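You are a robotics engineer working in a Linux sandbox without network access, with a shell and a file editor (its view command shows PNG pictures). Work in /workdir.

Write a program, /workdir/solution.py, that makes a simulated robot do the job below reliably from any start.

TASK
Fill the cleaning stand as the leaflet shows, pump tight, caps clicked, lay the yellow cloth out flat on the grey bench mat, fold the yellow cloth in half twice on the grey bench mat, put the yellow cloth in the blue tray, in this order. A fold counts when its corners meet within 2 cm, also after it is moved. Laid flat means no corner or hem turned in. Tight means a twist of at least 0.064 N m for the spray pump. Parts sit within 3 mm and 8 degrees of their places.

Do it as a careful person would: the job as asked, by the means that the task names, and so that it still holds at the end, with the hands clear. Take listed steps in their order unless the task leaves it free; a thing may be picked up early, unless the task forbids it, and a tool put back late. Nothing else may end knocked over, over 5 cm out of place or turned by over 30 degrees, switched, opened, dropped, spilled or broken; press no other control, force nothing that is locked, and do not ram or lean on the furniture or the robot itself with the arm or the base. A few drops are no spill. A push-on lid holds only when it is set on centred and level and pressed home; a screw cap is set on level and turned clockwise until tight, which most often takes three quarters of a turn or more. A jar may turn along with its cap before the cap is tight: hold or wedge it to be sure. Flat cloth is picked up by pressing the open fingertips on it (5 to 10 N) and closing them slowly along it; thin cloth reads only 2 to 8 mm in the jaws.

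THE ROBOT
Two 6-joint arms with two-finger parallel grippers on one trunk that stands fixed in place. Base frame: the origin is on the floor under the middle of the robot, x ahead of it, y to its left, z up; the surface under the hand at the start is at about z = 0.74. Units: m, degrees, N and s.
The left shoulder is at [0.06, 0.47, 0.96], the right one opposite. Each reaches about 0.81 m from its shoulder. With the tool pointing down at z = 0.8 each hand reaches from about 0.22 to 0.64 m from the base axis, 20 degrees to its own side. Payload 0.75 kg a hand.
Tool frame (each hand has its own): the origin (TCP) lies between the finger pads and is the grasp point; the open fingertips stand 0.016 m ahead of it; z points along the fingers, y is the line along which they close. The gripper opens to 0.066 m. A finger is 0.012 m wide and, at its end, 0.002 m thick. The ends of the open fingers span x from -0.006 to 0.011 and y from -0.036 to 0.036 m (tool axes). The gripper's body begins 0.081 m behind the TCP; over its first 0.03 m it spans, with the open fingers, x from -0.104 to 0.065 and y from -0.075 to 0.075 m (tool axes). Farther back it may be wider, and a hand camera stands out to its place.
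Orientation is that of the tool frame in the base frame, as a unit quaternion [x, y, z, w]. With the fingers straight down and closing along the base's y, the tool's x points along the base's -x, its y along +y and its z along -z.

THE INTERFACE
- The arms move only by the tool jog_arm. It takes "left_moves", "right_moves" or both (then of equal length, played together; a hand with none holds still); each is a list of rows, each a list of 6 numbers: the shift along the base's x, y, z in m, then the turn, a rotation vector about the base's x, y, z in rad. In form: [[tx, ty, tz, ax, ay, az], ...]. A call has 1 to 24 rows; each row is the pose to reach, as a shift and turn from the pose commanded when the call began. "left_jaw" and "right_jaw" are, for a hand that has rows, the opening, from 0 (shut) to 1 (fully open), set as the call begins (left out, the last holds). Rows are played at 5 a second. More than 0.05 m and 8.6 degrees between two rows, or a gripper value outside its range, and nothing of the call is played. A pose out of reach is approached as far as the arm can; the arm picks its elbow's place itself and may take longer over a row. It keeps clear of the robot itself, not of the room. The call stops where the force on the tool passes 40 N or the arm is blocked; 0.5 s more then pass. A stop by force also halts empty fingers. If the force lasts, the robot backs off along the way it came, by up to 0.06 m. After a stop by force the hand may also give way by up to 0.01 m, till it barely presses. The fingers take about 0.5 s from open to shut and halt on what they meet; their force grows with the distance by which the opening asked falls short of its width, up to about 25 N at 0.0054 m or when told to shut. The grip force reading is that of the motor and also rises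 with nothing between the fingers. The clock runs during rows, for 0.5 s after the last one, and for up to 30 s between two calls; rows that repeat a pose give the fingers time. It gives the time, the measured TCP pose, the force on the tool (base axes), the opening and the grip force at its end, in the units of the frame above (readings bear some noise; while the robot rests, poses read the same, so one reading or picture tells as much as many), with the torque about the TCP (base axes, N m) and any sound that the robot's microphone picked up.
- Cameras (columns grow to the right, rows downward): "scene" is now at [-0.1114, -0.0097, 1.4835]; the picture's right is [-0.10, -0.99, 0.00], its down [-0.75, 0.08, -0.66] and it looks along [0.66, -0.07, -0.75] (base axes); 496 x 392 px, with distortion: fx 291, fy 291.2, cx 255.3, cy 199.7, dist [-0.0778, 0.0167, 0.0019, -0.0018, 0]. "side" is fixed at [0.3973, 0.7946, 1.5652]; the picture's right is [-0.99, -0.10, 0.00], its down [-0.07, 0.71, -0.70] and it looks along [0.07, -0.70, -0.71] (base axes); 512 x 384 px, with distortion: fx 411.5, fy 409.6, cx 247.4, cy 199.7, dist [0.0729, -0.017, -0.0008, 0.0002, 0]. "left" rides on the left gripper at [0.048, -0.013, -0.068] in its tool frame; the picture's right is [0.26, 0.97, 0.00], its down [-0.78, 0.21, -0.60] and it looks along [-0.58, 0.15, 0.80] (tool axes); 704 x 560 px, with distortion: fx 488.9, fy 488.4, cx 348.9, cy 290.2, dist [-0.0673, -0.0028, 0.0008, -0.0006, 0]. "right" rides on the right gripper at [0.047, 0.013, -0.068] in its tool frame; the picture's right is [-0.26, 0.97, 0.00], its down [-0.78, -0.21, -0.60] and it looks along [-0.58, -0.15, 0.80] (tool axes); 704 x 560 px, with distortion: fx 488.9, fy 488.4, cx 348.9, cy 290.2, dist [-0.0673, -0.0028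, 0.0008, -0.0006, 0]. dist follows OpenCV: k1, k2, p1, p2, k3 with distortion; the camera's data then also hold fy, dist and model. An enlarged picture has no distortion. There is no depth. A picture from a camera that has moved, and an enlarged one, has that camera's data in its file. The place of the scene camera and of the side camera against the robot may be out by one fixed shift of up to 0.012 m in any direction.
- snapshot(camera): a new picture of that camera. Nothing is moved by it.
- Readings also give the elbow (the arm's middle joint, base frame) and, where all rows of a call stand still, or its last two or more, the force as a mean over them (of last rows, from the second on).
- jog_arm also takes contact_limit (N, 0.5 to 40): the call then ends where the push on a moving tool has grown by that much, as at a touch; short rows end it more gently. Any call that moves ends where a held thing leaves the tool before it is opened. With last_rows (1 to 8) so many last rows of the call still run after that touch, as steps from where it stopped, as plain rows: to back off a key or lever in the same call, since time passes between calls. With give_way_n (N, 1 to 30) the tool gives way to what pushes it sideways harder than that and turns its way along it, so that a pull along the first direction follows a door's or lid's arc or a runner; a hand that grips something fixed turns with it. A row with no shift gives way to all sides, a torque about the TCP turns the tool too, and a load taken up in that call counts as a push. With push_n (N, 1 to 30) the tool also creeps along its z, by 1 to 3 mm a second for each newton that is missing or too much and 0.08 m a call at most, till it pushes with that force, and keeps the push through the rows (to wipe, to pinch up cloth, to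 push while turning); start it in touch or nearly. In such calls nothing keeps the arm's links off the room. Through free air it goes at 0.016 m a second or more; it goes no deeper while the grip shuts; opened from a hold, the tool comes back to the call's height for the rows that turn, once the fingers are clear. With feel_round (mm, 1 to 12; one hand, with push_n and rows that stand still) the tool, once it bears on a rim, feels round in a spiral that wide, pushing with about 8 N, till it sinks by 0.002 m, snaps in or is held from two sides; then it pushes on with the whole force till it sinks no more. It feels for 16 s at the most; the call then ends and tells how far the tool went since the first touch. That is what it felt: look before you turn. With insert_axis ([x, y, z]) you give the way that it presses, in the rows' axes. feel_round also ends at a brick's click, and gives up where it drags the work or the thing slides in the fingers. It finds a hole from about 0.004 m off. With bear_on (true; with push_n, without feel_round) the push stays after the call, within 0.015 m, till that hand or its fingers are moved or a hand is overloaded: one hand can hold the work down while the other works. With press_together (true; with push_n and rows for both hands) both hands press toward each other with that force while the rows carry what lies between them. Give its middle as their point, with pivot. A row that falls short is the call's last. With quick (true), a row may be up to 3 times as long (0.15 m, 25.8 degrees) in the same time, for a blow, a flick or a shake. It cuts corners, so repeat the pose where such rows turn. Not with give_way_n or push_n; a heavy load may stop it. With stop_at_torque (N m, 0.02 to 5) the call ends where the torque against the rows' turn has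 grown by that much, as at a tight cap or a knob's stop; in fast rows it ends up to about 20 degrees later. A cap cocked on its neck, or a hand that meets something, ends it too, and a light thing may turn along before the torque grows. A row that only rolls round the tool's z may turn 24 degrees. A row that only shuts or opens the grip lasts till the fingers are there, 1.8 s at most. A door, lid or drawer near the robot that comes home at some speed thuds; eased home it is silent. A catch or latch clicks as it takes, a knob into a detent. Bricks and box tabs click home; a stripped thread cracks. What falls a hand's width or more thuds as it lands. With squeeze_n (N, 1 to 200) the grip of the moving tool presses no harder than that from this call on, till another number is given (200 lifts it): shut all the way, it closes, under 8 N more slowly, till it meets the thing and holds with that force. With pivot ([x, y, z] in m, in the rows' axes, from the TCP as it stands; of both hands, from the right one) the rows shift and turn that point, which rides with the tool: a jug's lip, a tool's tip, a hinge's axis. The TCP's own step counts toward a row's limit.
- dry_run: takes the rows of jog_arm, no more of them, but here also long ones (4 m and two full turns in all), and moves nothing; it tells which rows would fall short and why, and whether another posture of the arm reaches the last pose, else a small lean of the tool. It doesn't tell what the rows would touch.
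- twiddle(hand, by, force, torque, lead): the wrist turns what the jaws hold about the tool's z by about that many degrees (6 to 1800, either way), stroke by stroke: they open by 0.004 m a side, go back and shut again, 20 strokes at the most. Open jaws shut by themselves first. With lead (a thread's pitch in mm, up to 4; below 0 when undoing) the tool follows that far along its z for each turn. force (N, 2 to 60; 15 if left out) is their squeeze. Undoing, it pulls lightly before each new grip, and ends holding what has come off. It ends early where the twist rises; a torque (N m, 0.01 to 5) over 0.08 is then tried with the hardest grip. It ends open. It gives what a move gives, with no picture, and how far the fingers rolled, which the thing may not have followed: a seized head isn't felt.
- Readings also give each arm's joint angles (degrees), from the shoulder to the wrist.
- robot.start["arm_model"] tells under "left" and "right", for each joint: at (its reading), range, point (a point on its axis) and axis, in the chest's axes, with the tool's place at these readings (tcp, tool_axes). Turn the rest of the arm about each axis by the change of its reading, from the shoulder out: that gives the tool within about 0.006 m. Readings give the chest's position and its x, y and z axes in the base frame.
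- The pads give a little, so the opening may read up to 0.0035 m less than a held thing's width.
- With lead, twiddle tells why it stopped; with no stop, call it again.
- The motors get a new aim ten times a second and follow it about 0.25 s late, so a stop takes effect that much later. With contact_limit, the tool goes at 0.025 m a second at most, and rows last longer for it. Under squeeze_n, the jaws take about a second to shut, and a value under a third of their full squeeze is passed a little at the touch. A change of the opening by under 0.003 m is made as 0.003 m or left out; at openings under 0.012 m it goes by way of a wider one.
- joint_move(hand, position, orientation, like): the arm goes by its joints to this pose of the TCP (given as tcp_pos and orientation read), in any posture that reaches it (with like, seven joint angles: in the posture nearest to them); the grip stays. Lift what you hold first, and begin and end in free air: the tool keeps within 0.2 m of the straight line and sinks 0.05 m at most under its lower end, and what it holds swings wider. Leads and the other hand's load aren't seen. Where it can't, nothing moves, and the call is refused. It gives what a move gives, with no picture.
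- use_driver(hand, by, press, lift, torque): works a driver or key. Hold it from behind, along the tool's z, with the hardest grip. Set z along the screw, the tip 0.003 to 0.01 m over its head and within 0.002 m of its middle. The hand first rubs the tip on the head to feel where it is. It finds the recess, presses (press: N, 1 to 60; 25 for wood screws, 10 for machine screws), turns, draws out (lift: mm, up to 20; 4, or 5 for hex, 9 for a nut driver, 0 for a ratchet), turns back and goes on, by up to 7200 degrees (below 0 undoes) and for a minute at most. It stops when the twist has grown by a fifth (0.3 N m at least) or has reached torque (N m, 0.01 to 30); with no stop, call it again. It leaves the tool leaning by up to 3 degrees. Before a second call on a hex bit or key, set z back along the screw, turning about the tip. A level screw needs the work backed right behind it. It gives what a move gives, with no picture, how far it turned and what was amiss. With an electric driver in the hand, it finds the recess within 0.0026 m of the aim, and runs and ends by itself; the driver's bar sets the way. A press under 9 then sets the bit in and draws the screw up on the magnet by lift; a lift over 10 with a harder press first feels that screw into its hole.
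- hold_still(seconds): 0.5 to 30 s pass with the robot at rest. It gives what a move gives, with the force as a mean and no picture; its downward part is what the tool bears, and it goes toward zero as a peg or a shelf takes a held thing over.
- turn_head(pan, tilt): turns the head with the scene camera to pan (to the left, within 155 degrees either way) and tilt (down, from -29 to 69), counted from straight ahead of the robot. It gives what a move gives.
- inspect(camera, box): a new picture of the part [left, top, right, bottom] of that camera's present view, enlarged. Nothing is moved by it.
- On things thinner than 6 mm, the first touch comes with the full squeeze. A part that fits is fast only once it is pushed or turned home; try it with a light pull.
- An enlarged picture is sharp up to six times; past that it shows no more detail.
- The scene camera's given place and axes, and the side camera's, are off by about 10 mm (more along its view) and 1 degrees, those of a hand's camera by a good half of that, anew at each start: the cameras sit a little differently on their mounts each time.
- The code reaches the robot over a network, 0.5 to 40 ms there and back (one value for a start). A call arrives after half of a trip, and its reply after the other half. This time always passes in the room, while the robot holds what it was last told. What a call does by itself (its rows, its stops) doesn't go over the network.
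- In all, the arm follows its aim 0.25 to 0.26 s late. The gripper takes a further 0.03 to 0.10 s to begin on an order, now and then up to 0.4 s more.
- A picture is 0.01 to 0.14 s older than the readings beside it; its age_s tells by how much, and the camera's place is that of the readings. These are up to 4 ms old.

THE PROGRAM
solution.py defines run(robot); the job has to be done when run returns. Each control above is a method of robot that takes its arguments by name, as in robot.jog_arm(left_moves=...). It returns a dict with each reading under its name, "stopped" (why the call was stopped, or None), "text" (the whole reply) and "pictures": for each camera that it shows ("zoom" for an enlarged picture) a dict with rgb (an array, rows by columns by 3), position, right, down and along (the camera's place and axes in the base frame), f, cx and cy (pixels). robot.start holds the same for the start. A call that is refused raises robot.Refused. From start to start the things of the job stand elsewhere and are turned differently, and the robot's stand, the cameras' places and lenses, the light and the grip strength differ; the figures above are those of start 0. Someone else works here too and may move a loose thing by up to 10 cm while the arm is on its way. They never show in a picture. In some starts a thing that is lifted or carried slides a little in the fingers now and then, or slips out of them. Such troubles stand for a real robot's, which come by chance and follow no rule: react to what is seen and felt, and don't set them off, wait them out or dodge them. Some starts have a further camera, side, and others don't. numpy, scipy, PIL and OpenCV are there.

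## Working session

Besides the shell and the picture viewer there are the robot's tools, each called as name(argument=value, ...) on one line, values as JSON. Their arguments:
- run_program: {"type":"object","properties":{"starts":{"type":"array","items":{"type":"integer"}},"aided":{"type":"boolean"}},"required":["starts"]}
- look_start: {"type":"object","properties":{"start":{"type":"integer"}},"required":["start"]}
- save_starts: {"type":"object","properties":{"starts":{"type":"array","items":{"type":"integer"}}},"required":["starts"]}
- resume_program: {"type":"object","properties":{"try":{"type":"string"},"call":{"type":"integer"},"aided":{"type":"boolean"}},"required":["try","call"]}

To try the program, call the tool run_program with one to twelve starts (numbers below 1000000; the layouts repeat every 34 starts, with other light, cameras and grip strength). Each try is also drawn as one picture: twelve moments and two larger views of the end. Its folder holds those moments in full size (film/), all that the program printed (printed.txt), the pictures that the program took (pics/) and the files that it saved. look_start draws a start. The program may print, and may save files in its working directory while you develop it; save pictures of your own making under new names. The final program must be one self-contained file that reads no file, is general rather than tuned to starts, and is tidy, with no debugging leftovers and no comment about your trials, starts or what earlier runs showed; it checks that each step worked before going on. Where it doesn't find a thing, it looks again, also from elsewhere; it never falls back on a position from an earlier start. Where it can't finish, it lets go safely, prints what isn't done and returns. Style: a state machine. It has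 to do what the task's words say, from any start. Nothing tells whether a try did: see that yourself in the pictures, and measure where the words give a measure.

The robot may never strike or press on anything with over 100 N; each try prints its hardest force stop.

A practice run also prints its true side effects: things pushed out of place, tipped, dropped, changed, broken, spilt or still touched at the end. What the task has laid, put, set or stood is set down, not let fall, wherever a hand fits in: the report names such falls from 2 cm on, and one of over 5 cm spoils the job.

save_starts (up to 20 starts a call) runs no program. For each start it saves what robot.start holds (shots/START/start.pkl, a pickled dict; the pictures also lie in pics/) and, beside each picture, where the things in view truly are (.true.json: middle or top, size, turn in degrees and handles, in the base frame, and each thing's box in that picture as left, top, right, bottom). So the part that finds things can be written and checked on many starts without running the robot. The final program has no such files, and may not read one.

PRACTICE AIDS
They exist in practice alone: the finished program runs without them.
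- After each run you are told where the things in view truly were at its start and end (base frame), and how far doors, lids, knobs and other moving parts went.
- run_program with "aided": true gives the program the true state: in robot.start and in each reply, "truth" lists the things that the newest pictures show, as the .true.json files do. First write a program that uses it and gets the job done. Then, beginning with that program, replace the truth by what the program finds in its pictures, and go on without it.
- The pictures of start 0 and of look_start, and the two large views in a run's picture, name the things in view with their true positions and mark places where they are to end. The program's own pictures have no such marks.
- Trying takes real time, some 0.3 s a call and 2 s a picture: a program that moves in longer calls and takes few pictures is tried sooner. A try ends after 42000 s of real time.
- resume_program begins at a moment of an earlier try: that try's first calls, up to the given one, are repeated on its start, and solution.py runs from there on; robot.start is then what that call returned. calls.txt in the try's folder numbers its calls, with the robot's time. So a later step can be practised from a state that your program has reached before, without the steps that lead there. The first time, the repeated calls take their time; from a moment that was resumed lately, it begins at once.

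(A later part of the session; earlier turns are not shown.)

```bash
cd /workdir; cat parts/p85_cloth.py
```

```text
# ---------------------------------------------------------------- holding the cloth

TIP = Pose(FINGERTIP, np.eye(3))
PEEK = Pose([0.028, 0, -0.09], np.eye(3))
# How far a hand with the cloth in it may lean outward from its shoulder and sideways, the least first.
LEANS = sorted(itertools.product(np.arange(-24, 77, 4) * DEG, np.arange(-32, 33, 8) * DEG),
               key=lambda lean: np.hypot(lean[0], 1.5 * lean[1]))
SIDE = {"left": 1, "right": -1}
AHEAD, LEFT = np.eye(3)[:2]
LEAST_GAP, GOOD_GAP = 0.036, 0.06  # between the two arms
PINCH_STEP = {1: 0.003, 2: 0.013, 4: 0.015}  # by how much the finger on so many layers stands higher than the one beside them


def cheapest(planner, options):
    """The plan, without its cost, for the best of the options; the planner raises Trouble where it finds none."""
    plans = []
    for option in options:
        with suppress(Trouble):
            plans.append(planner(*option))
    if not plans:
        raise Trouble("the cloth is out of reach")
    return min(plans, key=lambda plan: plan[0])[1:]


def gap_between(points, others):
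    return min(cKDTree(points).query(others, distance_upper_bound=GOOD_GAP)[0].min(), GOOD_GAP)


def patch(corner, first, second):
    """Points all over the parallelogram that two sides span from a corner."""
    shares = np.linspace(0, 1, 16)
    return (corner + shares[:, None, None] * first + shares[:, None] * second).reshape(-1, 3)


class Pinch:
    """A hold on a hem: one fingertip starts just outside it, the other one a bite inside."""

    def __init__(self, hem, inward, bite, layers=1, gap=0.008):
        self.inward, self.layers, self.opening, self.step = inward, layers, bite + gap, PINCH_STEP[layers]
        self.spot = at_height(hem + inward * (bite - self.opening / 2), TABLE)
        self.tool, self.yaw, self.pinned = None, 0.0, None
        self.flap, self.beside = bite, 0.0

    def tool_at(self, yaw, tilt):
        """The tool with its open fingertips on the table, the outer one lower by the cloth's thickness."""
        R = tool_down(yaw, tilt)
        R = turn(np.cross(self.closing(R), UP) * self.step / self.opening) @ R
        return Pose(at_height(self.spot - R @ FINGERTIP, TABLE + fingertip_drop(R, self.opening)), R)

    def closing(self, R):
        """The way from the outer finger to the inner one."""
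        return R[:, 1] * np.sign(R[:, 1] @ self.inward)

    def leaning(self, lean):
        """The tool's axes with its body that far over the cloth."""
        return turn(np.cross(UP, self.inward) * (self.step / self.opening + lean)) @ self.tool.R

    def shift(self, shift):
        self.spot, self.tool = self.spot + at_height(shift, 0), self.tool.shifted(at_height(shift, 0))


class Holder(Mover):
    """Takes hold of the cloth, carries it and lets it go."""

    def __init__(self, bench):
        super().__init__(bench)
        self.holding = []

    def look(self, layers=1):
        """The cloth's whole outline, with the hands out of the way."""
        self.park()
        rough = Outline(self.cell.view("scene"))
        view = self.cell.view("scene", rough.points, 0.04)
        self.bench.mark_cloth([view])
        return Outline(view, layers)

    def tip(self, hand):
        return self.cell.arms[hand].pose * TIP

    def arms_gap(self, poses, width):
        """How far the arms keep from each other, truly or as the robot reckons it from its readings."""
        if len(poses) < 2:
            return np.inf
        read = {hand: forward(hand, self.cell.calibration.joints_for(hand, poses[hand])) for hand in HANDS}
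        return min(gap_between(*(arm_skin(hand, both[hand], width) for hand in HANDS)) for both in (poses, read))

    def closing_room(self, tool, opening):
        """How far the line along which the fingertips close keeps from the things."""
        return self.bench.room(tool.world(FINGERTIP + np.outer(np.linspace(-0.5, 0.5, 9) * opening, LEFT)), ["cloth"]).min()

    def ways_to(self, hand, pinch, most_skew, end):
        """Costs, yaws and tool poses for a pinch, the plainest first; end is a place and a turn for the wrist to get to."""
        ways = [(abs(tilt) + abs(skew) * 45 / max(most_skew, 45), bearing(pinch.inward) + (skew + flip) * DEG, tilt * DEG)
                for skew in range(-most_skew, most_skew + 1, 15) for flip in (-90, 90) for tilt in range(-30, 46, 5)]
        for cost, yaw, tilt in sorted(ways):
            tool = pinch.tool_at(yaw, tilt)
            if (all(within_reach(hand, pose, 20 * DEG) for pose in (tool, tool * PEEK))
                    and self.closing_room(tool, pinch.opening) > 0.012):
                first = inverse(hand, tool)[5]
                last = inverse(hand, Pose(end[0], tool_down(yaw + end[1])))[5] if end else first
                if not end or abs(last) < 150 * DEG and abs(last - first) < np.pi:
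                    room = self.bench.arm_room(hand, tool, pinch.opening, ["cloth"])
                    if room > 0.001 and self.bench.arm_room(hand, tool * PEEK, JAW_SPAN, ["cloth"]) > 0.008:
                        yield cost + posture_cost(hand, tool) + abs(last) / DEG / 10 + 15 * (room < 0.005), yaw, tool

    def plan_pinches(self, pinches, most_skew, ends=None):
        """Give the pinches the best tool poses that go together; returns what they cost."""
        ways = [[(*way, arm_skin(hand, way[2], pinch.opening)) for way in itertools.islice(
            self.ways_to(hand, pinch, most_skew, ends and ends[hand]), 8 if len(pinches) == 1 else 60)]
            for hand, pinch in pinches.items()]
        best = np.inf, None
        for choice in sorted(itertools.product(*ways), key=lambda choice: sum(way[0] for way in choice)):
            cost = sum(way[0] for way in choice)
            if cost < best[0] and (len(choice) == 1 or gap_between(choice[0][3], choice[1][3]) > LEAST_GAP):
                gap = min(self.arms_gap({hand: way[2] * back for hand, way in zip(pinches, choice)}, width)
                          for back, width in ((UNTURNED, 0.045), (PEEK, JAW_SPAN)))
                cost += 1.5 * max(GOOD_GAP - gap, 0) / MM
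                best = (cost, choice) if gap > LEAST_GAP and cost < best[0] else best
        if not best[1]:
            raise Trouble("the cloth is out of reach")
        for pinch, way in zip(pinches.values(), best[1]):
            pinch.yaw, pinch.tool = way[1:3]
        return best[0]

    def held_at(self, hand, tip, R):
        """The tool with its fingertips there that leans least from R, within reach and clear of the things."""
        outward = unit(at_height(tip - SHOULDER[hand], 0))
        for out, aside in LEANS:
            pose = Pose(tip, turn(np.cross(outward, UP) * out + outward * aside) @ R) * TIP.inverse()
            roll, pitch = inverse(hand, pose)[3:5]
            if (within_reach(hand, pose, 22 * DEG) and abs(roll) < 70 * DEG and 23 * DEG < pitch < 116 * DEG
                    and self.bench.arm_room(hand, pose, 0.025, ["cloth"]) > 0.003):
                return pose
        raise Trouble(f"the {hand} hand cannot hold the cloth where it has to")

    def shifted_hold(self, hand, shift):
        """The tool with its fingertips shifted from where they are, or as near to that as the arm gets."""
        tip = self.tip(hand).shifted(shift)
        try:
            return self.held_at(hand, tip.p, tip.R)
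        except Trouble:
            return pulled_in(hand, tip * TIP.inverse())

    def posed(self, pinches, tips, turning=0.0, lean=None):
        """Tool poses that have the pinched spots at these places, turned by that much; two hands lean apart.

        The hands are upright; with a lean over the cloth, they keep the sideways lean of the pinch instead.
        """
        middle = np.mean(list(tips.values()), 0)
        axes = {hand: tool_down(pinch.yaw) if lean is None else pinch.leaning(lean) for hand, pinch in pinches.items()}
        for apart in (12, 24, 36) if lean is None else (0, 8, 16):
            poses = {hand: self.held_at(hand, tips[hand], turn(np.cross(unit(middle - tips[hand]), UP) * apart * DEG)
                                        @ rot_z(turning) @ R) for hand, R in axes.items()}
            if self.arms_gap(poses, 0.02) > LEAST_GAP:
                return poses
        raise Trouble("the hands would come too near each other")

    def sweep(self, waypoints, step=0.03):
        """Lead the fingertips straight from one set of tool poses to the next, and check that they keep the cloth."""
        if not waypoints:
            return
        arms = self.cell.arms
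        paths = {hand: [arms[hand].pose] for hand in waypoints[0]}
        for poses in waypoints:
            legs = {hand: (path[-1] * TIP, poses[hand] * TIP) for hand, path in paths.items()}
            shares = max((eased(start.offset_to(end), step) for start, end in legs.values()), key=len)
            for hand, (start, end) in legs.items():
                paths[hand] += [start.toward(end, share) * TIP.inverse() for share in shares]
        self.cell.follow({hand: path[1:] for hand, path in paths.items()})
        note("  swept", [(hand, (arms[hand].pose.p - path[-1].p) * 1e3, arms[hand].width) for hand, path in paths.items()])
        if any(arms[hand].width < 0.0008 for hand in self.holding):
            raise Trouble("the cloth has slipped out of the fingers")

    def peek(self, pinches):
        """Go above the pinches with open fingers; returns the outline that each hand's camera sees."""
        self.park(set(HANDS) - set(pinches))
        self.travel({hand: pinch.tool * PEEK for hand, pinch in pinches.items()}, JAW_SPAN)
        return {hand: Outline(self.cell.view(hand), pinch.layers) for hand, pinch in pinches.items()}

    def take(self, pinches):
        """Press the open fingertips on the cloth, close them along it and lift it a little."""
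        cell, arms = self.cell, self.cell.arms
        if min(self.closing_room(pinch.tool, pinch.opening) for pinch in pinches.values()) < 0.008:
            raise Trouble("the fingers would catch more than the cloth")
        above = {z: {hand: pinch.tool.shifted(UP * z * MM) for hand, pinch in pinches.items()} for z in (70, 35, 20, 1)}
        cell.move_both(above[70], 0.03, {hand: pinch.opening for hand, pinch in pinches.items()}, squeeze_n=200)
        self.sweep([above[20]], 0.02)
        self.sweep([above[1]], 0.008)
        self.press_down(pinches)
        for hand, pinch in pinches.items():
            pinch.pinned = self.tip(hand).p + pinch.closing(arms[hand].pose.R) * arms[hand].width / 2
        self.holding = list(pinches)
        self.close_slowly(pinches)
        note("  pinched", [(hand, (arms[hand].pose.p - pinches[hand].tool.p) * 1e3, arms[hand].width) for hand in pinches])
        self.sweep([above[35]], 0.015)
        for hand in pinches:
            if not arms[hand].anchored:
                cell.anchor(hand, arms[hand].pose.shifted(UP * 0.015))
        probe("taken")

    def press_down(self, pinches):
        """Push harder, a few newtons at a time, till the fingertips are down and sink no more."""
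        arms, pressing = self.cell.arms, list(pinches)
        for _ in range(4):
            before = {hand: arms[hand].pose.p[2] for hand in pressing}
            self.cell.play({hand: [arms[hand].aim + arms[hand].pushing(-UP * 4)] for hand in pressing})
            note("  press", [(hand, (arms[hand].pose.p - pinches[hand].tool.p) * 1e3, arms[hand].force) for hand in pressing])
            pressing = [hand for hand in pressing if arms[hand].force[2] < 12
                        and not before[hand] - 0.0015 < arms[hand].pose.p[2] < pinches[hand].tool.p[2] + 0.002]
            if not pressing:
                break

    def close_slowly(self, pinches):
        for share in (0.65, 0.3, 0):
            self.cell.grip({hand: pinch.opening * share for hand, pinch in pinches.items()}, 1 if share else 2)

    def let_go(self, outward=np.zeros(3)):
        """Open the fingers, ease them off the held hem that way, and open them wide before they rise."""
        hands, self.holding = self.holding, []
        for wider, shift in ((0.024, outward * 0.006 + UP * 0.014), (0.022, UP * 0.055)):
            self.cell.grip({hand: self.cell.arms[hand].width + wider for hand in hands}, 2, squeeze_n=200)
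            self.sweep([{hand: self.shifted_hold(hand, shift) for hand in hands}], 0.02)

    def put_down(self):
        """Lower whatever is held of the cloth, and let go of it."""
        hands, self.holding = [hand for hand in self.holding if self.cell.arms[hand].width > 0.0008], []
        if hands:
            self.sweep([{hand: self.shifted_hold(hand, UP * (TABLE + 0.03 - self.tip(hand).p[2])) for hand in hands}])
            self.holding = hands
            self.let_go()


# ---------------------------------------------------------------- spreading the cloth

BITE, BESIDE = 0.035, 0.016
HANGING, HALF_HEM = CLOTH_SIDE - BITE, 0.13
# The way of a single held corner, from the work place: high enough for the cloth to hang free, then down to its near left.
TRAIL = np.array([[0.15, 0, 0.42], [0.24, -0.12, 0.4], [0.18, -0.05, 0.27], [0.035, 0.125, 0.014]])


def turning_to_square(left, right):
    """How far two corners have to be turned to lie side by side."""
    return wrap(np.pi / 2 - bearing(left.place - right.place))


def laying_line(start, end, hanging):
    """Distances along the table and heights through which a hanging cloth is laid down taut, with a drag at first."""
    slack = max(start - end - hanging - 0.02, 0)
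    return [(start, hanging + 0.002), (start - 0.028, hanging - 0.01), (start - slack - 0.06, hanging - 0.04),
            (end + 0.06, 0.06), (end, 0.014)]


class Spreader(Holder):
    """Gets the cloth flat by hanging it from two corners, or by drawing one corner out."""

    def __init__(self, bench):
        super().__init__(bench)
        self.chance = np.random.default_rng(0)
        self.best_area, self.vain_hangs, self.last_held = 0.0, 0, []

    def near_edge(self):
        """How near to the robot the cloth may lie on the mat."""
        return max(self.bench.mat_point(0.008, 0)[0], PLATFORM_EDGE[0] + 0.085)

    def crowding(self, points):
        """How much the things crowd a cloth that covers these points."""
        return sum(max(0, 1 - thing.distance(points + UP * 0.01).min() / 0.04) ** 2 for thing in self.bench.others())

    def work_place(self):
        """The middle of the near hem, for a cloth that lies clear of the things and near to both hands."""
        square = patch(-LEFT * CLOTH_SIDE / 2, AHEAD * CLOTH_SIDE, LEFT * CLOTH_SIDE)
        near, tray = self.near_edge(), self.bench.things["tray"].pose.p
        places = [np.array([near + x, tray[1] + y, TABLE]) for x in (0, 0.01) for y in np.arange(0.24, 0.42, 0.005)]
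        return min(places, key=lambda place: self.crowding(square + place) + abs(place[1]) - place[0])

    def is_spent(self, corner):
        return any(length(at_height(corner.place - spot, 0)) < 0.07 for spot in self.last_held)
< truncated lines 278-408 >
...e

    def lay_out(self, pinches, place, turning, fresh):
        """Pull the held hem taut and lay the cloth down; returns the way in which it was laid.

        Only a sewn hem that points at the robot is laid toward it. Anything else is laid away from it, so that the corners
        that have hung free come to hand. Corners that prove to be opposite are not laid side by side at all.
        """
        taut = self.pull_taut(pinches, place, turning)
        probe("hang")
        if not taut:
            self.cell.grip({"left": 0.04}, 2)
            self.holding = ["right"]
            self.park(["left"])
            self.sweep([self.posed({"right": pinches["right"]}, {"right": tip}, turning) for tip in place + TRAIL])
            return -AHEAD
        half, waypoints = self.half_gap() - 0.001, None
        sewn = fresh and half > 0.121 and all(self.cell.arms[hand].width < 0.0061 for hand in HANDS)
        if sewn and rot_z(turning)[0] @ (pinches["left"].inward + pinches["right"].inward) > 0:
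            with suppress(Trouble):
                waypoints = self.plan_lay_toward(pinches, place, half, turning)
        way, waypoints = (-AHEAD, waypoints) if waypoints else (AHEAD, self.plan_lay_away(pinches, place, half, turning))
        note("  lay", way[0], sewn, [(w["left"] * TIP).p[0] - place[0] for w in (waypoints[0], waypoints[-1])])
        self.sweep(waypoints[:1], 0.025)
        self.cell.grip(dict.fromkeys(HANDS, 0), 3)
        self.sweep(waypoints[1:], 0.015)
        probe("laid")
        return way


# ---------------------------------------------------------------- folding the cloth and putting it away

# For a fold of so many layers: the bite, how far from the corner it is taken, and how far outside the hem the finger starts.
FOLD_PINCH = {1: (BITE, BESIDE, 0.008), 2: (0.054, 0.024, 0.005)}
FLAP_LOSS = {1: 0.004, 2: 0.01}  # by how much the hem lands short of where it was pinched
LEVEL_RUN = {1: 0.028, 2: 0.005}  # the held side comes down at 45 degrees, and is drawn level for this last stretch
HIGHEST_HOLD, FLAP_LEAN, TWO_LAYERS = 0.145, 10 * DEG, 0.0052
# The second fold takes more length from the outer layer than from the inner one. The first fold is made with its upper
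# layer that far ahead, so that both ends of the strip share the difference; the second one aims that far to the right.
LEAD = {1: 0.0105, 2: 0.004}
STACK_BITE = 0.052


def folding_way(ends, layers):
    """The way in which the held side goes to meet these ends: to the right for the first fold, ahead for the second."""
    return np.cross(UP, unit(ends[1] - ends[0])) * (-1 if layers == 1 else 1)


class Folder(Spreader):
    """Folds the flat cloth corner to corner, and lays the folded cloth in the tray."""

    def __init__(self, bench):
        super().__init__(bench)
        self.open_sides = [-LEFT, AHEAD]

    def near_pinches(self, quad, layers, ends=None):
        """Pinches for both hands by the corners of the quad's near side."""
        along, (bite, beside, gap) = unit(quad[1] - quad[0]), FOLD_PINCH[layers]
        pinches = {hand: Pinch(corner + along * SIDE[hand] * beside, np.cross(UP, along), bite, layers, gap)
                   for hand, corner in zip(HANDS, quad)}
        self.plan_pinches(pinches, 15, ends)
        for hand, pinch in pinches.items():
            pinch.beside = SIDE[hand] * beside
        return pinches

    def strip_places(self):
        """The corners of strips that the first fold may leave, pointing ahead, the handiest first."""
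        places, near, tray = [], self.near_edge(), self.bench.things["tray"]
        for x, y, skew in itertools.product({near, max(near, 0.28), max(near, 0.295)}, np.arange(-0.15, 0.05, 0.01),
                                            np.arange(-24, 1, 6) * DEG):
            ahead, left = heading(skew) * CLOTH_SIDE, heading(skew + np.pi / 2) * CLOTH_SIDE / 2
            corner = np.array([x + left[0] / 2, y, TABLE]) - left / 2
            covered = patch(corner - 0.25 * left, ahead, 1.3 * left)
            if tray.distance(covered + UP * 0.01).min() > 0.003:
                cost = self.crowding(covered) + 4 * abs(y + 0.06) + 0.8 * abs(skew) - 20 * x
                places.append((cost, corner + np.array([left, 0 * left, ahead, ahead + left])))
        return [quad for _, quad in sorted(places, key=lambda place: place[0])]

    def half_lay(self, pinches, ends, turning):
        """The way on which a hanging cloth is laid down sideways to its middle, beginning with its hem at these ends."""
        along, half = unit(ends[1] - ends[0]), length(pinches["left"].spot - pinches["right"].spot) / 2
        line = ((-0.045, HANGING + 0.045), (-0.045, HANGING + 0.002), (-0.017, HANGING - 0.01), (0.045, HANGING - 0.04),
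                (0.15, 0.118))
        return [self.posed(pinches, {hand: ends.mean(0) + np.cross(UP, along) * back + UP * z - along * SIDE[hand] * half * 0.99
                                     for hand in HANDS}, turning) for back, z in line]

    def plan_first_fold(self, quad):
        """Pinches on the near hem, the way on which the far half is then laid down sideways, and where it ends."""
        for strip in self.strip_places()[:40]:
            ends, along = strip[1:3], unit(strip[2] - strip[1])
            turning = wrap(bearing(along) - bearing(quad[1] - quad[0]))
            with suppress(Trouble):
                self.plan_second_fold(strip - AHEAD * 0.01)
                pinches = self.near_pinches(quad, 1, {hand: (end, turning) for hand, end in zip(HANDS, ends)})
                self.short_of(pinches, ends + AHEAD * 0.005, 0, 0)
                spots = np.array([pinch.spot for pinch in pinches.values()])
                half, above = (spots[0] - spots[1]) / 2, ends.mean(0) - np.cross(UP, along) * 0.045
                rise = [spots.mean(0) + AHEAD * x + UP * z for x, z in ((0.04, 0.13), (0.11, HANGING + 0.03))]
                stations = [(middle, 0) for middle in rise] + [
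                    (at_height(rise[1] + (above - rise[1]) * share, TABLE + HANGING + 0.045), share) for share in (1 / 3, 2 / 3)]
                waypoints = [self.posed(pinches, {hand: middle + rot_z(turning * share) @ half * SIDE[hand] * 0.99
                                                  for hand in HANDS}, turning * share) for middle, share in stations]
                return pinches, waypoints + self.half_lay(pinches, ends, turning), ends
        raise Trouble("there is no room to fold the cloth")

    def plan_second_fold(self, quad):
        """Pinches on the strip's near end, the way on which they draw it nearer, and where its far end then is."""
        pinches = self.near_pinches(quad, 2)
        spots, ahead = np.mean([pinch.spot for pinch in pinches.values()], 0), unit(quad[2:].mean(0) - quad[:2].mean(0))
        shift = ahead * min(0.01, self.near_edge() + 0.01 - spots[0])
        landed, lifted = (self.posed(pinches, {hand: pinch.spot + shift + ahead * x + UP * z for hand, pinch in pinches.items()},
                                     lean=lean) for x, z, lean in ((0.18, 0.02, FLAP_LEAN), (0, 0.12, -FLAP_LEAN)))
        return pinches, [lifted], quad[[3, 2]] + shift - ahead * 0.075

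    def sight_corner(self, outline, pinch, place, inward):
        """The corner that a pinch belongs to, as the hand's camera sees it; the pinch is moved along with it."""
        (seen,), hems = square_corners([outline], place[None], [inward], 0.025, 0.05)
        note("  corner", hems, (seen - place) * 1e3)
        if hems < 2:
            raise Trouble("the cloth is not where it was")
        pinch.shift(seen - place)
        return seen

    def sight_corners(self, corners, inwards, reach, layers, cameras):
        """Where corners of the part that lies on the table are, as far as these cameras see them."""
        outlines = []
        for camera in cameras:
            view = self.cell.view(camera, corners if camera == "scene" else None, 0.08)
            with suppress(Trouble):
                outlines.append(Outline(view, layers))
        seen, hems = square_corners(outlines, corners, inwards, reach, 0.04)
        note("  ends", hems, (seen - corners)[:, :2] * 1e3)
        probe("ends", seen)
        return seen

    def take_corners(self, quad, pinches):
        """Take the near side, and note how far from its corners each hand holds it; returns the side's length."""
        along, inward = unit(quad[1] - quad[0]), pinches["left"].inward
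        corners = [self.sight_corner(near, pinches[hand], corner, unit(inward + along * SIDE[hand]))
                   for (hand, near), corner in zip(self.peek(pinches).items(), quad)]
        probe("corners", corners)
        self.take(pinches)
        for pinch, corner in zip(pinches.values(), corners):
            pinch.flap, pinch.beside = (pinch.pinned - corner) @ inward, (pinch.pinned - corner) @ along
        note("  flaps", {h: (p.flap * 1e3, p.beside * 1e3, self.cell.arms[h].width * 1e3) for h, p in pinches.items()})
        if pinches["right"].layers == 2 and self.cell.arms["right"].width < TWO_LAYERS:
            raise Trouble("the fingers have caught one layer only")
        return length(corners[1] - corners[0])

    def short_of(self, pinches, ends, back, drag):
        """Tool poses that far short of those from which the held corners drop onto the ends; higher after a drag."""
        layers, along = pinches["left"].layers, unit(ends[1] - ends[0])
        height = 0.021 + 2 * layers * LAYER + max(back + drag - LEVEL_RUN[layers], 0) * (back > 0)
        tips = {hand: at_height(end + along * (pinch.beside + LEAD[layers])
                                - folding_way(ends, layers) * (pinch.flap - FLAP_LOSS[layers] + back),
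                                TABLE + min(height, HIGHEST_HOLD))
                for (hand, pinch), end in zip(pinches.items(), ends)}
        turning = wrap(bearing(np.cross(UP, along)) - bearing(pinches["left"].inward))
        return self.posed(pinches, tips, turning, FLAP_LEAN if layers == 2 else None)

    def draw_over(self, pinches, ends, *backs, drag=0.0):
        self.sweep([self.short_of(pinches, ends, back, drag) for back in backs], 0.013)

    def land_sheet(self, pinches, ends):
        """Draw the held side over the lying half, sighting both of its corners on the way; returns them."""
        for reach, backs in ((0.07, [0.125]), (0.025, [0.08, 0.05, 0.028, 0.012, 0])):
            along, way = unit(ends[1] - ends[0]), folding_way(ends, 1)
            ends = self.sight_corners(ends, [unit(along - way), unit(-along - way)], reach, 1, ("scene", *HANDS))
            self.draw_over(pinches, ends, *backs)
        return ends

    def land_strip(self, pinches, ends, width):
        """Draw the held end over the lying half, and again where that has been dragged along; returns its ends.

        Only the right end has corners. Close above them, the right hand's camera alone can tell how far ahead they are.
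        """
        way = pinches["right"].inward
        left = np.cross(UP, way)

        def sighted(reach, *cameras):
            return self.sight_corners(ends[1:], [unit(left - way)], reach, 2, cameras)[0] - ends[1]

        ends, drag = np.array([ends[1] + left * width, ends[1]]), 0.0
        for reach, backs in ((0.07, [0.11]), (0.025, [0.08, 0.05, 0.028])):
            ends = ends + sighted(reach, "scene", "right")
            self.draw_over(pinches, ends, *backs)
        ends = ends + way * (sighted(0.02, "right") @ way)
        self.draw_over(pinches, ends, 0.012, 0)
        for _ in range(2):
            dragged = sighted(0.02, "right") @ way
            if dragged < 0.005:
                break
            ends, drag = ends + way * dragged, drag + dragged
            self.draw_over(pinches, ends, 0.04, 0.012, 0, drag=drag)
        return ends

    def fold(self, quad, pinches, waypoints, ends):
        """Take the near side along the waypoints, and lay it down so that the corners meet."""
        layers, self.best_area, self.last_held = pinches["left"].layers, 0.0, []
        note("  FOLD", layers, ends)
        width = self.take_corners(quad, pinches)
        self.sweep(waypoints[:-4], 0.025)
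        self.sweep(waypoints[-4:], 0.015)
        ends = self.land_sheet(pinches, ends) if layers == 1 else self.land_strip(pinches, ends, width)
        probe("folded", (pinches, ends))
        self.open_sides[layers - 1] = folding_way(ends, layers)
        self.let_go(self.open_sides[layers - 1])
        probe("released")

    def open_corner(self, quad):
        """The corner of the folded cloth at which its four corners lie."""
        return quad[(quad @ sum(self.open_sides)).argmax()]

    def side_view(self, corner, outward, rise):
        """A picture of a corner from outside, by the right hand's camera."""
        place = corner + (outward * np.cos(rise) + UP * np.sin(rise)) * 0.085
        for skew in sorted(np.arange(-90, 91, 15) * DEG, key=abs):
            pose = looking_at("right", place, bearing(-outward) + skew, corner)
            if within_reach("right", pose, 20 * DEG) and self.bench.arm_room("right", pose, JAW_SPAN, ["cloth"]) > 0.008:
                self.travel({"right": pose}, JAW_SPAN)
                return self.cell.view("right")
        raise Trouble("the cloth's corners cannot be seen from the side")

    def take_out(self, outline):
        """Bring the folded cloth back to the work place, to be shaken out by one corner."""
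        self.move_stack(outline, Pose(self.work_place() + AHEAD * 0.13, np.eye(3)))
        self.best_area, self.vain_hangs = 1.0, 2

    def move_stack(self, outline, goal):
        """Lift the folded cloth by its four corners and lay it down along a diagonal of the goal's axes."""
        quad = outline.quad()
        corner = self.open_corner(quad)
        inward, diagonal = unit(quad.mean(0) - corner), 2 * length(quad.mean(0) - corner)
        way = max((goal.R @ heading(angle * DEG) for angle in range(45, 360, 90)), key=lambda way: -way @ inward)
        turning = wrap(bearing(-way) - bearing(inward))
        pinch = Pinch(corner, inward, STACK_BITE, 4)
        pinches, hanging = {"right": pinch}, diagonal - STACK_BITE
        self.plan_pinches(pinches, 15, {"right": (goal.p, turning)})
        waypoints = [self.posed(pinches, {"right": pinch.spot + inward * 0.03 + UP * (hanging + 0.05)})]
        line = [(0.125, hanging + 0.04)] + laying_line(0.125, STACK_BITE - 0.01 - diagonal / 2, hanging)
        waypoints += [self.posed(pinches, {"right": goal.p - way * back + UP * (z + 0.016)}, turning) for back, z in line]
        self.sight_corner(self.peek(pinches)["right"], pinch, corner, inward)
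        self.take(pinches)
        self.sweep(waypoints[:1], 0.015)
        probe("stack up")
        self.sweep(waypoints[1:2], 0.02)
        self.sweep(waypoints[2:], 0.012)
        probe("stack down")
        self.let_go(way)
        probe("released")
        self.open_sides = [rot_z(turning) @ side for side in self.open_sides]
```

```bash
cd /workdir; sed -n 276,410p parts/p85_cloth.py
```

```text
    def is_spent(self, corner):
        return any(length(at_height(corner.place - spot, 0)) < 0.07 for spot in self.last_held)

    def choices(self, outline, place, stuck):
        """The corners and pairs of corners by which to take the cloth, each with its worth; any spot of the outline may do."""
        spots = [Corner(outline.points, outline.shown, index) for index in range(0, len(outline.points), 20)]
        trust = {corner: (0.1 + 0.9 * corner.quality) * (0.35 if self.is_spent(corner) else 1) for corner in outline.corners}
        trust.update(dict.fromkeys(spots, 0.02))
        astray = ramp(length(outline.points.mean(0) - place - AHEAD * CLOTH_SIDE / 2), 0.08, 0.16)
        singles, pairs = [(0.00001, (spot,)) for spot in spots], []
        for corner in outline.corners:
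            pull = at_height(place + LEFT * HALF_HEM - corner.place, 0)
            gain = astray * ramp(length(pull), 0.03, 0.1) * (1 - 0.5 * unit(pull) @ corner.inward) / 6
            gain *= ramp(outline.area / CLOTH_SIDE ** 2, 0.85, 0.65)
            singles.append((trust[corner] * (1 + corner.sharpness if stuck else gain + 0.0001), (corner,)))
        handy = ([corner for corner in trust if length(at_height(corner.place - SHOULDER[hand], 0)) < 0.69
                  and corner.place[0] > PLATFORM_EDGE[0] + 0.06] for hand in HANDS)
        for pair in itertools.product(*handy):
            gap, turning = length(pair[0].place - pair[1].place), abs(turning_to_square(*pair))
            if 0.12 < gap < 0.33 and turning < 125 * DEG:
                run = min(outline.run_between(*pair), outline.run_between(*pair[::-1]))
                ease = 1 - 0.15 * turning - (pair[0].place[0] + pair[1].place[0]) / 2 + place[0]
                like_hem = 0.5 * gap + np.exp(-((run - CLOTH_SIDE) / 0.07) ** 2)
                pairs.append((trust[pair[0]] * trust[pair[1]] * ease * like_hem, pair))
        return singles + sorted(pairs, key=lambda option: -option[0])[:30]

    def open_up(self, outline, boldness):
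        """Do the likeliest thing to get the cloth flat; with more boldness, unlikelier things get their turn.

        A cloth that stays small, however often it is hung up, is stuck in itself.
        """
        area, place = outline.area / CLOTH_SIDE ** 2, self.work_place()
        if area > self.best_area + 0.05:
            self.best_area, self.vain_hangs = area, 0
        stuck = self.vain_hangs >= (2 if area < 0.62 else 6)
        options = [(worth * np.exp(boldness * self.chance.normal()), corners)
                   for worth, corners in self.choices(outline, place, stuck)]
        for worth, corners in sorted(options, key=lambda option: -option[0]):
            try:
                pinches, waypoints = (self.plan_hang(place, *corners) if len(corners) == 2 else
                                      cheapest(self.plan_drag, [(hand, place, *corners, stuck) for hand in HANDS]))
            except Trouble:
                continue
            note("  ACTION", worth, [(c.place[:2], c.quality) for c in corners], "stuck", stuck)
            self.take_spots(outline, corners, pinches)
            self.sweep(waypoints)
            if len(corners) == 2:
                self.vain_hangs += 1
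                way = self.lay_out(pinches, place, turning_to_square(*corners), not all(map(self.is_spent, corners)))
            else:
                way, self.best_area = -AHEAD, 0.0
            self.last_held = [self.tip(hand).p + way * BITE for hand in self.holding]
            self.let_go(way)
            return
        raise Trouble("no corner of the cloth is within reach")

    def take_spots(self, outline, corners, pinches):
        """Pinch the cloth where the hands' cameras find these corners of its outline, which may stand up from the table."""
        for (hand, near), corner in zip(self.peek(pinches).items(), corners):
            tip = corner.place + corner.inward * 0.006
            seen = near.height_on_ray(outline.view.pose.p, tip)
            if seen is None:
                raise Trouble("the cloth is not where it was")
            pinches[hand].shift(seen - tip)
        self.take(pinches)

    def plan_drag(self, hand, place, corner, stuck):
        """One hand draws a corner to the near left of the work place; a stuck cloth is hung and turned on the way."""
        goal, far = place + TRAIL[-1], place + TRAIL[1] if stuck else corner.place
        turning = wrap(bearing(far - goal) - bearing(corner.inward))
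        turning = wrap(2 * turning + np.pi) / 2 if stuck else np.clip(turning, -70 * DEG, 70 * DEG)
        pinches = {hand: Pinch(corner.place, corner.inward, self.chance.uniform(0.02, 0.03) if stuck else 0.044)}
        cost, spot = self.plan_pinches(pinches, 15 if stuck else 90, {hand: (goal, turning)}), pinches[hand].spot
        if stuck:
            stations = zip([(spot + place + TRAIL[0]) / 2, *(place + TRAIL)], (0, 0.5, 1, 1, 1))
        else:
            rise = 0.03 + 0.12 * ramp(unit(goal - spot) @ corner.inward, 0, 0.7)
            stations = [(spot + (goal - spot) * share + UP * z, share) for share, z in ((0.2, rise), (0.6, rise), (1, 0))]
        return cost, pinches, [self.posed(pinches, {hand: tip}, turning * share) for tip, share in stations]

    def plan_hang(self, place, *pair):
        """Both hands lift a corner each, and bring them side by side over the work place."""
        turning, along = turning_to_square(*pair), unit(pair[0].place - pair[1].place)
        pinches = {}
        for hand, corner in zip(HANDS, pair):
            hem = corner.edges[np.argmax(corner.edges @ along * -SIDE[hand])]
            inward = np.cross(hem, UP) * np.sign(np.cross(hem, UP) @ corner.inward)
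            pinches[hand] = Pinch(corner.place + (corner.inward @ hem) * hem * BESIDE * 1.4, inward, BITE)
        self.plan_pinches(pinches, 90, {hand: (place + LEFT * SIDE[hand] * 0.135, turning) for hand in HANDS})
        start, gap = (pinches["left"].spot + pinches["right"].spot) / 2, length(pinches["left"].spot - pinches["right"].spot)
        waypoints = []
        for share, z in ((0, 0.12), (0.3, 0.2), (0.65, 0.27), (1, HANGING + 0.055)):
            middle, half = start + (place + AHEAD * 0.15 - start) * share + UP * z, (gap - max(gap - 0.19, 0) * share) / 2
            tips = {hand: middle + rot_z(turning * share) @ along * SIDE[hand] * half for hand in HANDS}
            waypoints.append(self.posed(pinches, tips, turning * share))
        self.plan_lay_away(pinches, place, half, turning)
        return pinches, waypoints

    def level_with(self, pinches, place, half, turning, ahead, z):
        """Tool poses for a hem that hangs square to the work place."""
        return self.posed(pinches, {hand: place + [ahead, SIDE[hand] * half, z] for hand in HANDS}, turning)

    def plan_lay_toward(self, pinches, place, half, turning):
        """The way on which the hanging cloth is laid down toward the robot, from as far ahead as there is room."""
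        for ahead in np.arange(0.36, 0.265, -0.005):
            swept = patch(place + [0.26, -CLOTH_SIDE / 2, 0.01], AHEAD * (ahead - 0.26), LEFT * CLOTH_SIDE)
            if ahead < 0.285 or self.bench.room(swept, ["cloth", "tray"]).min() > 0.006:
                spots = [(ahead, HANGING + 0.03)] + laying_line(ahead, min(BITE, ahead - 0.28), HANGING)
                with suppress(Trouble):
                    return [self.level_with(pinches, place, half, turning, *spot) for spot in spots]
        raise Trouble("there is no room to lay the cloth out")

    def plan_lay_away(self, pinches, place, half, turning):
        """The way on which the hanging cloth is laid down away from the robot, as far as the hands get."""
        spots = [(0.04, HANGING + 0.055)] + laying_line(0.04, -HANGING - 0.005, HANGING)
        for most in np.arange(HANGING + 0.005, 0.1, -0.025):
            with suppress(Trouble):
                return [self.level_with(pinches, place, half, turning, min(-back, most), z) for back, z in spots[::-1]][::-1]
        raise Trouble("there is no room to lay the cloth out")

    def half_gap(self):
        return length(self.tip("left").p - self.tip("right").p) / 2

    def pull_taut(self, pinches, place, turning):
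        """Take the hands apart till the cloth holds them back; returns whether it did within one side's length."""
        lags = []
        for half in np.arange(self.half_gap() + 0.007, CLOTH_SIDE / 2 + 0.007, 0.007):
            self.sweep([self.level_with(pinches, place, half, turning, 0.15, HANGING + 0.055)])
            lags.append(half - self.half_gap())
            note("  stretch", half * 2e3, self.half_gap() * 2e3)
            if lags[-1] > min(min(lags) + 0.003, 0.006):
                return True
        return False

    def lay_out(self, pinches, place, turning, fresh):
```

```bash
cd /workdir; cat parts/p90_job.py; cat parts/p80_outline.py; cat dev/e17.py
```

```text
# ---------------------------------------------------------------- the state machine

STEPS = [("mount", "spray bottle"), ("mount", "spray pump"), ("tighten", "spray pump"), ("mount", "blue cap"),
         ("click", "blue cap"), ("mount", "dust brush"), ("mount", "swab tube"), ("mount", "green cap"),
         ("click", "green cap"), ("mount", "dust blower")]
CLOTH_STEPS = ["lay the cloth out flat", "fold the cloth", "fold the cloth again", "put the cloth in the tray"]
MOST_TRIES = {"survey": 3, "mount": 11, "tighten": 14, "click": 3, "spread": 50, "fold": 14, "stow": 5, "recover": 40}


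def folds_shown(outline):
    """How many neat folds the cloth has by its outline, or None if it has no neat shape."""
    quad = outline.quad()
    sides, fill = sides_of(quad), outline.area / area_of(quad)
    note("  SHAPE", sides * 1e3, length(quad[:2] - quad[2:]) * 1e3, "fill %.3f area %.3f" % (fill, outline.area / 0.09),
         [round(c.quality, 1) for c in outline.corners])
    short, long = sides[::2], sides[1::2]
    square = all(corner_near([outline], point, unit(quad.mean(0) - point), 0.012, 0.5) is not None for point in quad)
    if square and outline.area > 0.93 * CLOTH_SIDE ** 2 and sides.min() > 0.281 and sides.max() < 0.32:
        return 0
    if fill > 0.9 and long.min() > 0.27 and long.max() < 0.325 and short.min() > 0.12 and short.max() < 0.175:
        return 1
    if fill > 0.88 and sides.min() > 0.115 and sides.max() < 0.185:
        return 2
    return None


class Job:
    """Each state does one thing, checks it and returns the next state; any trouble leads to recover."""

    def __init__(self, robot):
        self.cell = Cell(robot)
        self.bench = Bench(self.cell)
        self.fitter, self.folder = Fitter(self.bench), Folder(self.bench)
        self.tries, self.fastened = Counter(), set()
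        self.name, self.transfer, self.outline = None, None, None
        self.searches, self.folds_made, self.cloth_done = 0, 0, 0
        self.resume = self.survey

    def run(self):
        state = self.survey
        while state:
            try:
                note("STATE", state.__name__, self.name)
                state = state()
            except Exception as trouble:
                probe("error", trouble)
                note(f"Trouble in {state.__name__}: {trouble}.")
                state = self.recover if self.may_try("recover") else self.finish

    def may_try(self, action, name=None):
        self.tries[action, name] += 1
        return self.tries[action, name] <= MOST_TRIES[action]

    def is_done(self, action, name):
        return name in (self.bench.mounted if action == "mount" else self.fastened)

    def survey(self):
        if not self.may_try("survey"):
            return self.finish
        for hand in HANDS:
            self.cell.anchor(hand, PARKED[hand])
        self.bench.survey()
        probe("survey")
        self.resume = self.choose
        return self.choose

    def choose(self):
        """The first step at the stand that is still to be done and may still be tried."""
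        self.fastened &= self.bench.mounted
        for action, name in STEPS:
            ready = self.bench.has_seat(name) if action == "mount" else name in self.bench.mounted
            if ready and not self.is_done(action, name) and self.may_try(action, name):
                self.name = name
                return {"mount": self.fetch, "tighten": self.tighten, "click": self.click}[action]
        return self.review_stand

    def review_stand(self):
        """Go on to the cloth if, with the hands out of the way, all that was mounted still shows in its place."""
        mounted = set(self.bench.mounted)
        self.fitter.park()
        self.bench.refresh()
        if self.bench.mounted == mounted:
            self.resume = self.judge_cloth
        return self.resume

    def fetch(self):
        """Pick the part up; if that hand cannot mount it so, put it where it can be taken better."""
        fitter, bench = self.fitter, self.bench
        if self.name not in bench.things or self.tries["mount", self.name] % 4 == 0:
            return self.search
        fitter.planner.boldness = ramp(self.tries["mount", self.name], 2, 6)
        self.transfer, direct = fitter.plan(self.name)
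        between = self.transfer.place.tool * self.transfer.grip.held
        fitter.pick(self.transfer)
        if direct:
            return self.mount
        fitter.set_down(self.transfer.place.tool, between)
        return self.choose

    def search(self):
        """Look for a missing part with the hands' cameras, over another stretch of the mat each time."""
        self.fitter.park()
        self.bench.forget(self.name)
        self.searches += 1
        self.bench.refresh(self.bench.look_round(self.bench.mat_point(0.26, (0.65, 0.2, 0.45, 0.1)[self.searches % 4])))
        if self.name not in self.bench.things:
            raise Trouble(f"the {self.name} is not in sight")
        return self.choose

    def mount(self):
        fitter, name = self.fitter, self.name
        fitter.carry(self.transfer.place.tool.shifted(UP * (entry_of(name) + 0.025)))
        seat = fitter.insert(fitter.sight_seat, entry_of(name))
        fitter.let_go(self.transfer.grip.opening(0.009))
        fitter.check_mount(name, seat)
        probe("mounted", name)
        if name.endswith("cap") and "snap" in self.cell.heard:
            self.fastened.add(name)
        return self.choose

    def tighten(self):
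        fitter = self.fitter
        stuck, down = fitter.tighten(), fitter.screwed_down()
        note("  screwed", stuck, down * 1e3)
        probe("mounted", self.name)
        if stuck and down > THREAD_TRAVEL:
            self.fastened.add(self.name)
        elif stuck:
            fitter.stuck = 1.0
        return self.choose

    def click(self):
        fitter, name = self.fitter, self.name
        clicked = fitter.press_home(name)
        fitter.check_mount(name, self.bench.seat(name))
        probe("mounted", name)
        if clicked:
            self.fastened.add(name)
        return self.choose

    def judge_cloth(self):
        """Look how far the cloth has got; only folds that were made from the flat count."""
        self.outline = self.folder.look(2 ** self.folds_made)
        probe("judge")
        folds = folds_shown(self.outline)
        overhangs = not cell_values(self.bench.mat, self.outline.points + AHEAD * 0.012).all()
        if folds is None or folds > self.folds_made or folds == 0 and overhangs and self.tries["spread", None] < 10:
            self.cloth_done = self.folds_made = 0
            return self.spread if self.may_try("spread") else self.finish
        self.cloth_done = folds + 1
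        if folds < 2:
            return self.fold if self.may_try("fold") else self.finish
        if np.abs(self.bench.things["tray"].pose.local(self.outline.points)[:, :2]).max() < 0.107:
            self.cloth_done = len(CLOTH_STEPS)
            return self.finish
        return self.stow if self.may_try("stow") else self.finish

    def spread(self):
        if self.bench.things["tray"].distance(self.outline.points).min() < 0.02:
            self.bench.find_again("tray")
        self.folder.open_up(self.outline, boldness=min(0.1 * (self.tries["spread", None] - 1), 0.6))
        return self.judge_cloth

    def fold(self):
        """Make the next fold; a cloth that lies where it cannot be folded is laid out anew."""
        folder, quad = self.folder, self.outline.quad()
        try:
            plan = (folder.plan_first_fold if self.cloth_done == 1 else folder.plan_second_fold)(quad)
        except Trouble as trouble:
            note("  no plan", trouble)
            return self.spread
        self.folds_made = self.cloth_done
        folder.fold(quad, *plan)
        return self.judge_cloth

    def stow(self):
        self.bench.find_again("tray")
        self.folder.move_stack(self.outline, self.bench.things["tray"].pose)
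        return self.judge_cloth

    def let_go_safely(self):
        self.folder.put_down()
        if self.fitter.load:
            self.fitter.put_back()
        for hand in HANDS:
            self.fitter.withdraw(hand)

    def recover(self):
        """Empty the hands, take them out of the way, and look where things are now."""
        self.let_go_safely()
        if self.resume == self.choose:
            self.bench.refresh()
        return self.resume

    def finish(self):
        try:
            self.let_go_safely()
        except Trouble as trouble:
            note(f"The hands are not clear: {trouble}.")
        left = [f"{action} the {name}" for action, name in STEPS if not self.is_done(action, name)]
        left += CLOTH_STEPS[self.cloth_done:]
        note("Not done: " + ", ".join(left) + "." if left else "The job is done.")


def run(robot):
    Job(robot).run()
# ---------------------------------------------------------------- seeing the cloth

CLOTH_SIDE, LAYER = 0.30, 0.004
HEM_FOOT, LAYER_RISE = 0.002, 0.0058  # the height of the lowest hem's lower edge, and what each layer adds to the top
OUTLINE_STEP = 0.002


def cloth_mask(view):
    """The pixels of the largest yellow patch."""
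    redness, blueness, bright = np.moveaxis(tones(view), -1, 0)
    yellow = (blueness < -0.4) & (redness > -0.15) & (redness < 0.1 - 0.22 * blueness) & (bright > -1.8)
    yellow = cv2.morphologyEx(yellow.astype(np.uint8), cv2.MORPH_OPEN, np.ones((3, 3)))
    count, labels, stats, _ = cv2.connectedComponentsWithStats(yellow)
    if count < 2 or stats[1:, cv2.CC_STAT_AREA].max() < 300:
        raise Trouble("the cloth is not in sight")
    return ndimage.binary_fill_holes(labels == 1 + stats[1:, cv2.CC_STAT_AREA].argmax())


class Corner:
    """A corner of the cloth's outline: where it is, the ways along its two edges, and how like a sewn corner it is."""

    def __init__(self, points, shown, index):
        self.index, self.place = index, points[index]
        near, far = (points.take(index + np.array([steps, -steps]), 0, mode="wrap") for steps in (5, 22))
        self.edges = unit(far - near)
        self.inward = unit(np.cross(UP, self.edges[0] - self.edges[1]))
        tip_angle, angle = angle_between(*(near - self.place)), angle_between(*(far - self.place))
        self.quality = ramp(tip_angle, 140 * DEG, 100 * DEG) * ramp(angle, 135 * DEG, 100 * DEG)
        self.sharpness = ramp(angle, 80 * DEG, 50 * DEG)
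        self.quality *= shown.take(index + np.arange(-10, 11), mode="wrap").all()


class Outline:
    """The cloth's outline, anticlockwise, as one picture shows it if the cloth lies so many layers high."""

    def __init__(self, view, layers=1):
        self.view, self.mask = view, cloth_mask(view)
        contours = cv2.findContours(self.mask.astype(np.uint8), cv2.RETR_EXTERNAL, cv2.CHAIN_APPROX_NONE)[0]
        pixels = ndimage.gaussian_filter1d(max(contours, key=len)[:, 0].astype(float), 1.2, 0, mode="wrap")
        foot = view.on_level(pixels, TABLE + HEM_FOOT)
        pixels, foot = (own[::int(np.sign(area_of(foot)))] for own in (pixels, foot))
        slope = (outward_normals(foot, 6) * (foot - view.pose.p)).sum(1) / (view.pose.p[2] - TABLE)
        points = view.on_level(pixels, TABLE + HEM_FOOT + ramp(slope, -0.1, 0.1) * (layers * LAYER_RISE - HEM_FOOT))
        run = np.r_[0, np.cumsum(length(np.diff(points[:, :2], axis=0)))]
        self.points = np.array([np.interp(np.arange(0, run[-1], OUTLINE_STEP), run, axis) for axis in points.T]).T
        pixels, clear = view.project(self.points), ndimage.distance_transform_cdt(~view.hidden)
        self.shown = view.shows(pixels, 3) & ((view.pick(clear, pixels) * view.pixel_size(self.points) > 0.003) | ~view.hidden.any())
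        self.points[:, 2] = TABLE + layers * LAYER
        self.layers, self.area, self.normals = layers, area_of(self.points), outward_normals(self.points, 3)
        bend = sum(self.bends(steps) for steps in (4, 8, 14)) / 3
        peaks = np.flatnonzero((bend == ndimage.maximum_filter1d(bend, 25, mode="wrap")) & (bend > 35 * DEG))
        self.corners = [Corner(self.points, self.shown, index) for index in peaks]

    def bends(self, steps):
        """How far the outline turns left at each point, taken over so many steps either way."""
        before, after = self.points - np.roll(self.points, steps, 0), np.roll(self.points, -steps, 0) - self.points
        return np.arctan2(np.cross(before, after)[:, 2], (before * after).sum(1))

    def run_between(self, first, second):
        """The length of the outline from one corner on to the other."""
        return (second.index - first.index) % len(self.points) * OUTLINE_STEP

    def quad(self):
        """The four outermost points: near left, near right, far right, far left."""
        skew = cv2.minAreaRect(self.points[:, :2].astype(np.float32))[2]
        skew = ((skew + 45) % 90 - 45) * DEG
        return np.array([self.points[(self.points @ heading(skew + way * DEG)).argmax()] for way in (135, 225, 315, 45)])

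    def hem_offset(self, corner, outward, along, reach, extent):
        """How far outside a corner its outermost hem runs, and how far along that way it first shows; or None."""
        off, run = (self.points - corner) @ outward, (self.points - corner) @ along
        on_hem = self.shown & (self.normals @ outward > 0.85) & (np.abs(off) < reach) & (-reach < run) & (run < extent)
        first = run[on_hem].min(initial=extent)
        on_hem &= run < first + 0.01 + 0.01 * self.layers
        return (np.quantile(off[on_hem], 0.8), max(first, 0)) if on_hem.sum() >= 4 else None

    def height_on_ray(self, eye, point):
        """Where the ray from another eye to a point of the table first meets this picture's cloth, from below; or None."""
        ray = point + np.outer(np.arange(0, 0.07, 0.002), (eye - point) / (eye - point)[2])
        pixels = self.view.project(ray)
        meets = self.view.pick(self.mask, pixels) & self.view.shows(pixels)
        return ray[meets.argmax()] if meets.any() else None


def corner_near(outlines, place, inward, reach, least_quality=0.15):
    """Where the outlines have a corner that opens that way, within reach of the place; or None."""
    found = [corner.place for outline in outlines for corner in outline.corners
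             if corner.quality > least_quality and length(corner.place - place) < reach and corner.inward @ inward > 0.8]
    return np.mean(found, 0) if found else None


def square_corners(outlines, guesses, inwards, reach, extent):
    """Square corners where most outlines show their hems, and how many hems do; a pair of corners keeps its distance."""
    own, along = np.eye(len(guesses)), unit(guesses[-1] - guesses[0])[:2]
    ties = np.r_[np.kron(0.01 * own, np.eye(2)), np.kron(np.diff(own, axis=0), [0.4 * along, 0.08 * along[::-1] * [1, -1]])]
    corners, hems = guesses, []
    for span in (reach, min(reach, 0.012)):
        hems = []
        for k, outline, side in itertools.product(range(len(own)), outlines, (-1, 1)):
            outward, way = rot_z(side * 135 * DEG) @ inwards[k], rot_z(side * 45 * DEG) @ inwards[k]
            hem = outline.hem_offset(corners[k], outward, way, span, extent + span - 0.012)
            if hem:
                hems.append(np.r_[np.kron(own[k], outward[:2]), hem[0]] / (1 + hem[1] / 0.02))
        rows = np.array([*np.pad(ties, [(0, 0), (0, 1)]), *hems])
        shifts = least_squares(lambda x: rows @ np.r_[x, -1] / MM, np.zeros(2 * len(own)), loss="soft_l1", f_scale=1.5).x
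        corners = corners + np.pad(shifts.reshape(-1, 2), [(0, 0), (0, 1)])
    return corners, len(hems)


def sides_of(quad):
    """The lengths of the near, right, far and left side."""
    return length(np.roll(quad, -1, 0) - quad)


def area_of(points):
    """The area inside a closed line; below zero where it runs clockwise."""
    return np.cross(points, np.roll(points, -1, 0))[:, 2].sum() / 2


def outward_normals(points, steps):
    return unit(np.cross(np.roll(points, -steps, 0) - np.roll(points, steps, 0), UP))
exec(open('/workdir/dev/e_common.py').read())
exec(open('/workdir/dev/e_probe.py').read())
class Trial(Job):
    fresh=False
    def fold(self):
        nxt=Job.fold(self); self.fresh=self.folds_made==2
        return nxt
    def stow(self):
        nxt=Job.stow(self); self.fresh=True
        return nxt
    def inspect(self):
        F=self.folder; q=self.outline.quad(); corner=F.open_corner(q); mid=q.mean(0)
        d=unit(corner-mid); side,way=rot_z(-45*DEG)@d,rot_z(45*DEG)@d
        self.cell.view('scene',corner,0.05); ns=[TAP.n]
        for out,rises in ((side,(33,)),(side,(55,)),(d,(35,50)),(way,(35,50))):
            for rise in rises:
                try: F.side_view(corner,out,rise*DEG); ns.append(TAP.n); break
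                except Trouble as t: note('  no look',rise,t)
            else: ns.append(0)
        probe('inspected',ns); F.park()
    def redo(self):
        self.folder.take_out(self.outline); self.cloth_done=self.folds_made=0
        return self.judge_cloth
    def judge_cloth(self):
        nxt=Job.judge_cloth(self)
        if self.fresh and self.folds_made==2:
            self.fresh=False; self.inspect()
            if self.cloth_done==4 and TAP.t<760: return self.redo
        return nxt
def exp(robot):
    global JOB
    JOB=Trial(robot)
    may=JOB.may_try; JOB.may_try=lambda a,n=None: may(a,n) and (TAP.t<950 or a in('fold','stow') and TAP.t<1100)
    JOB.run()
```

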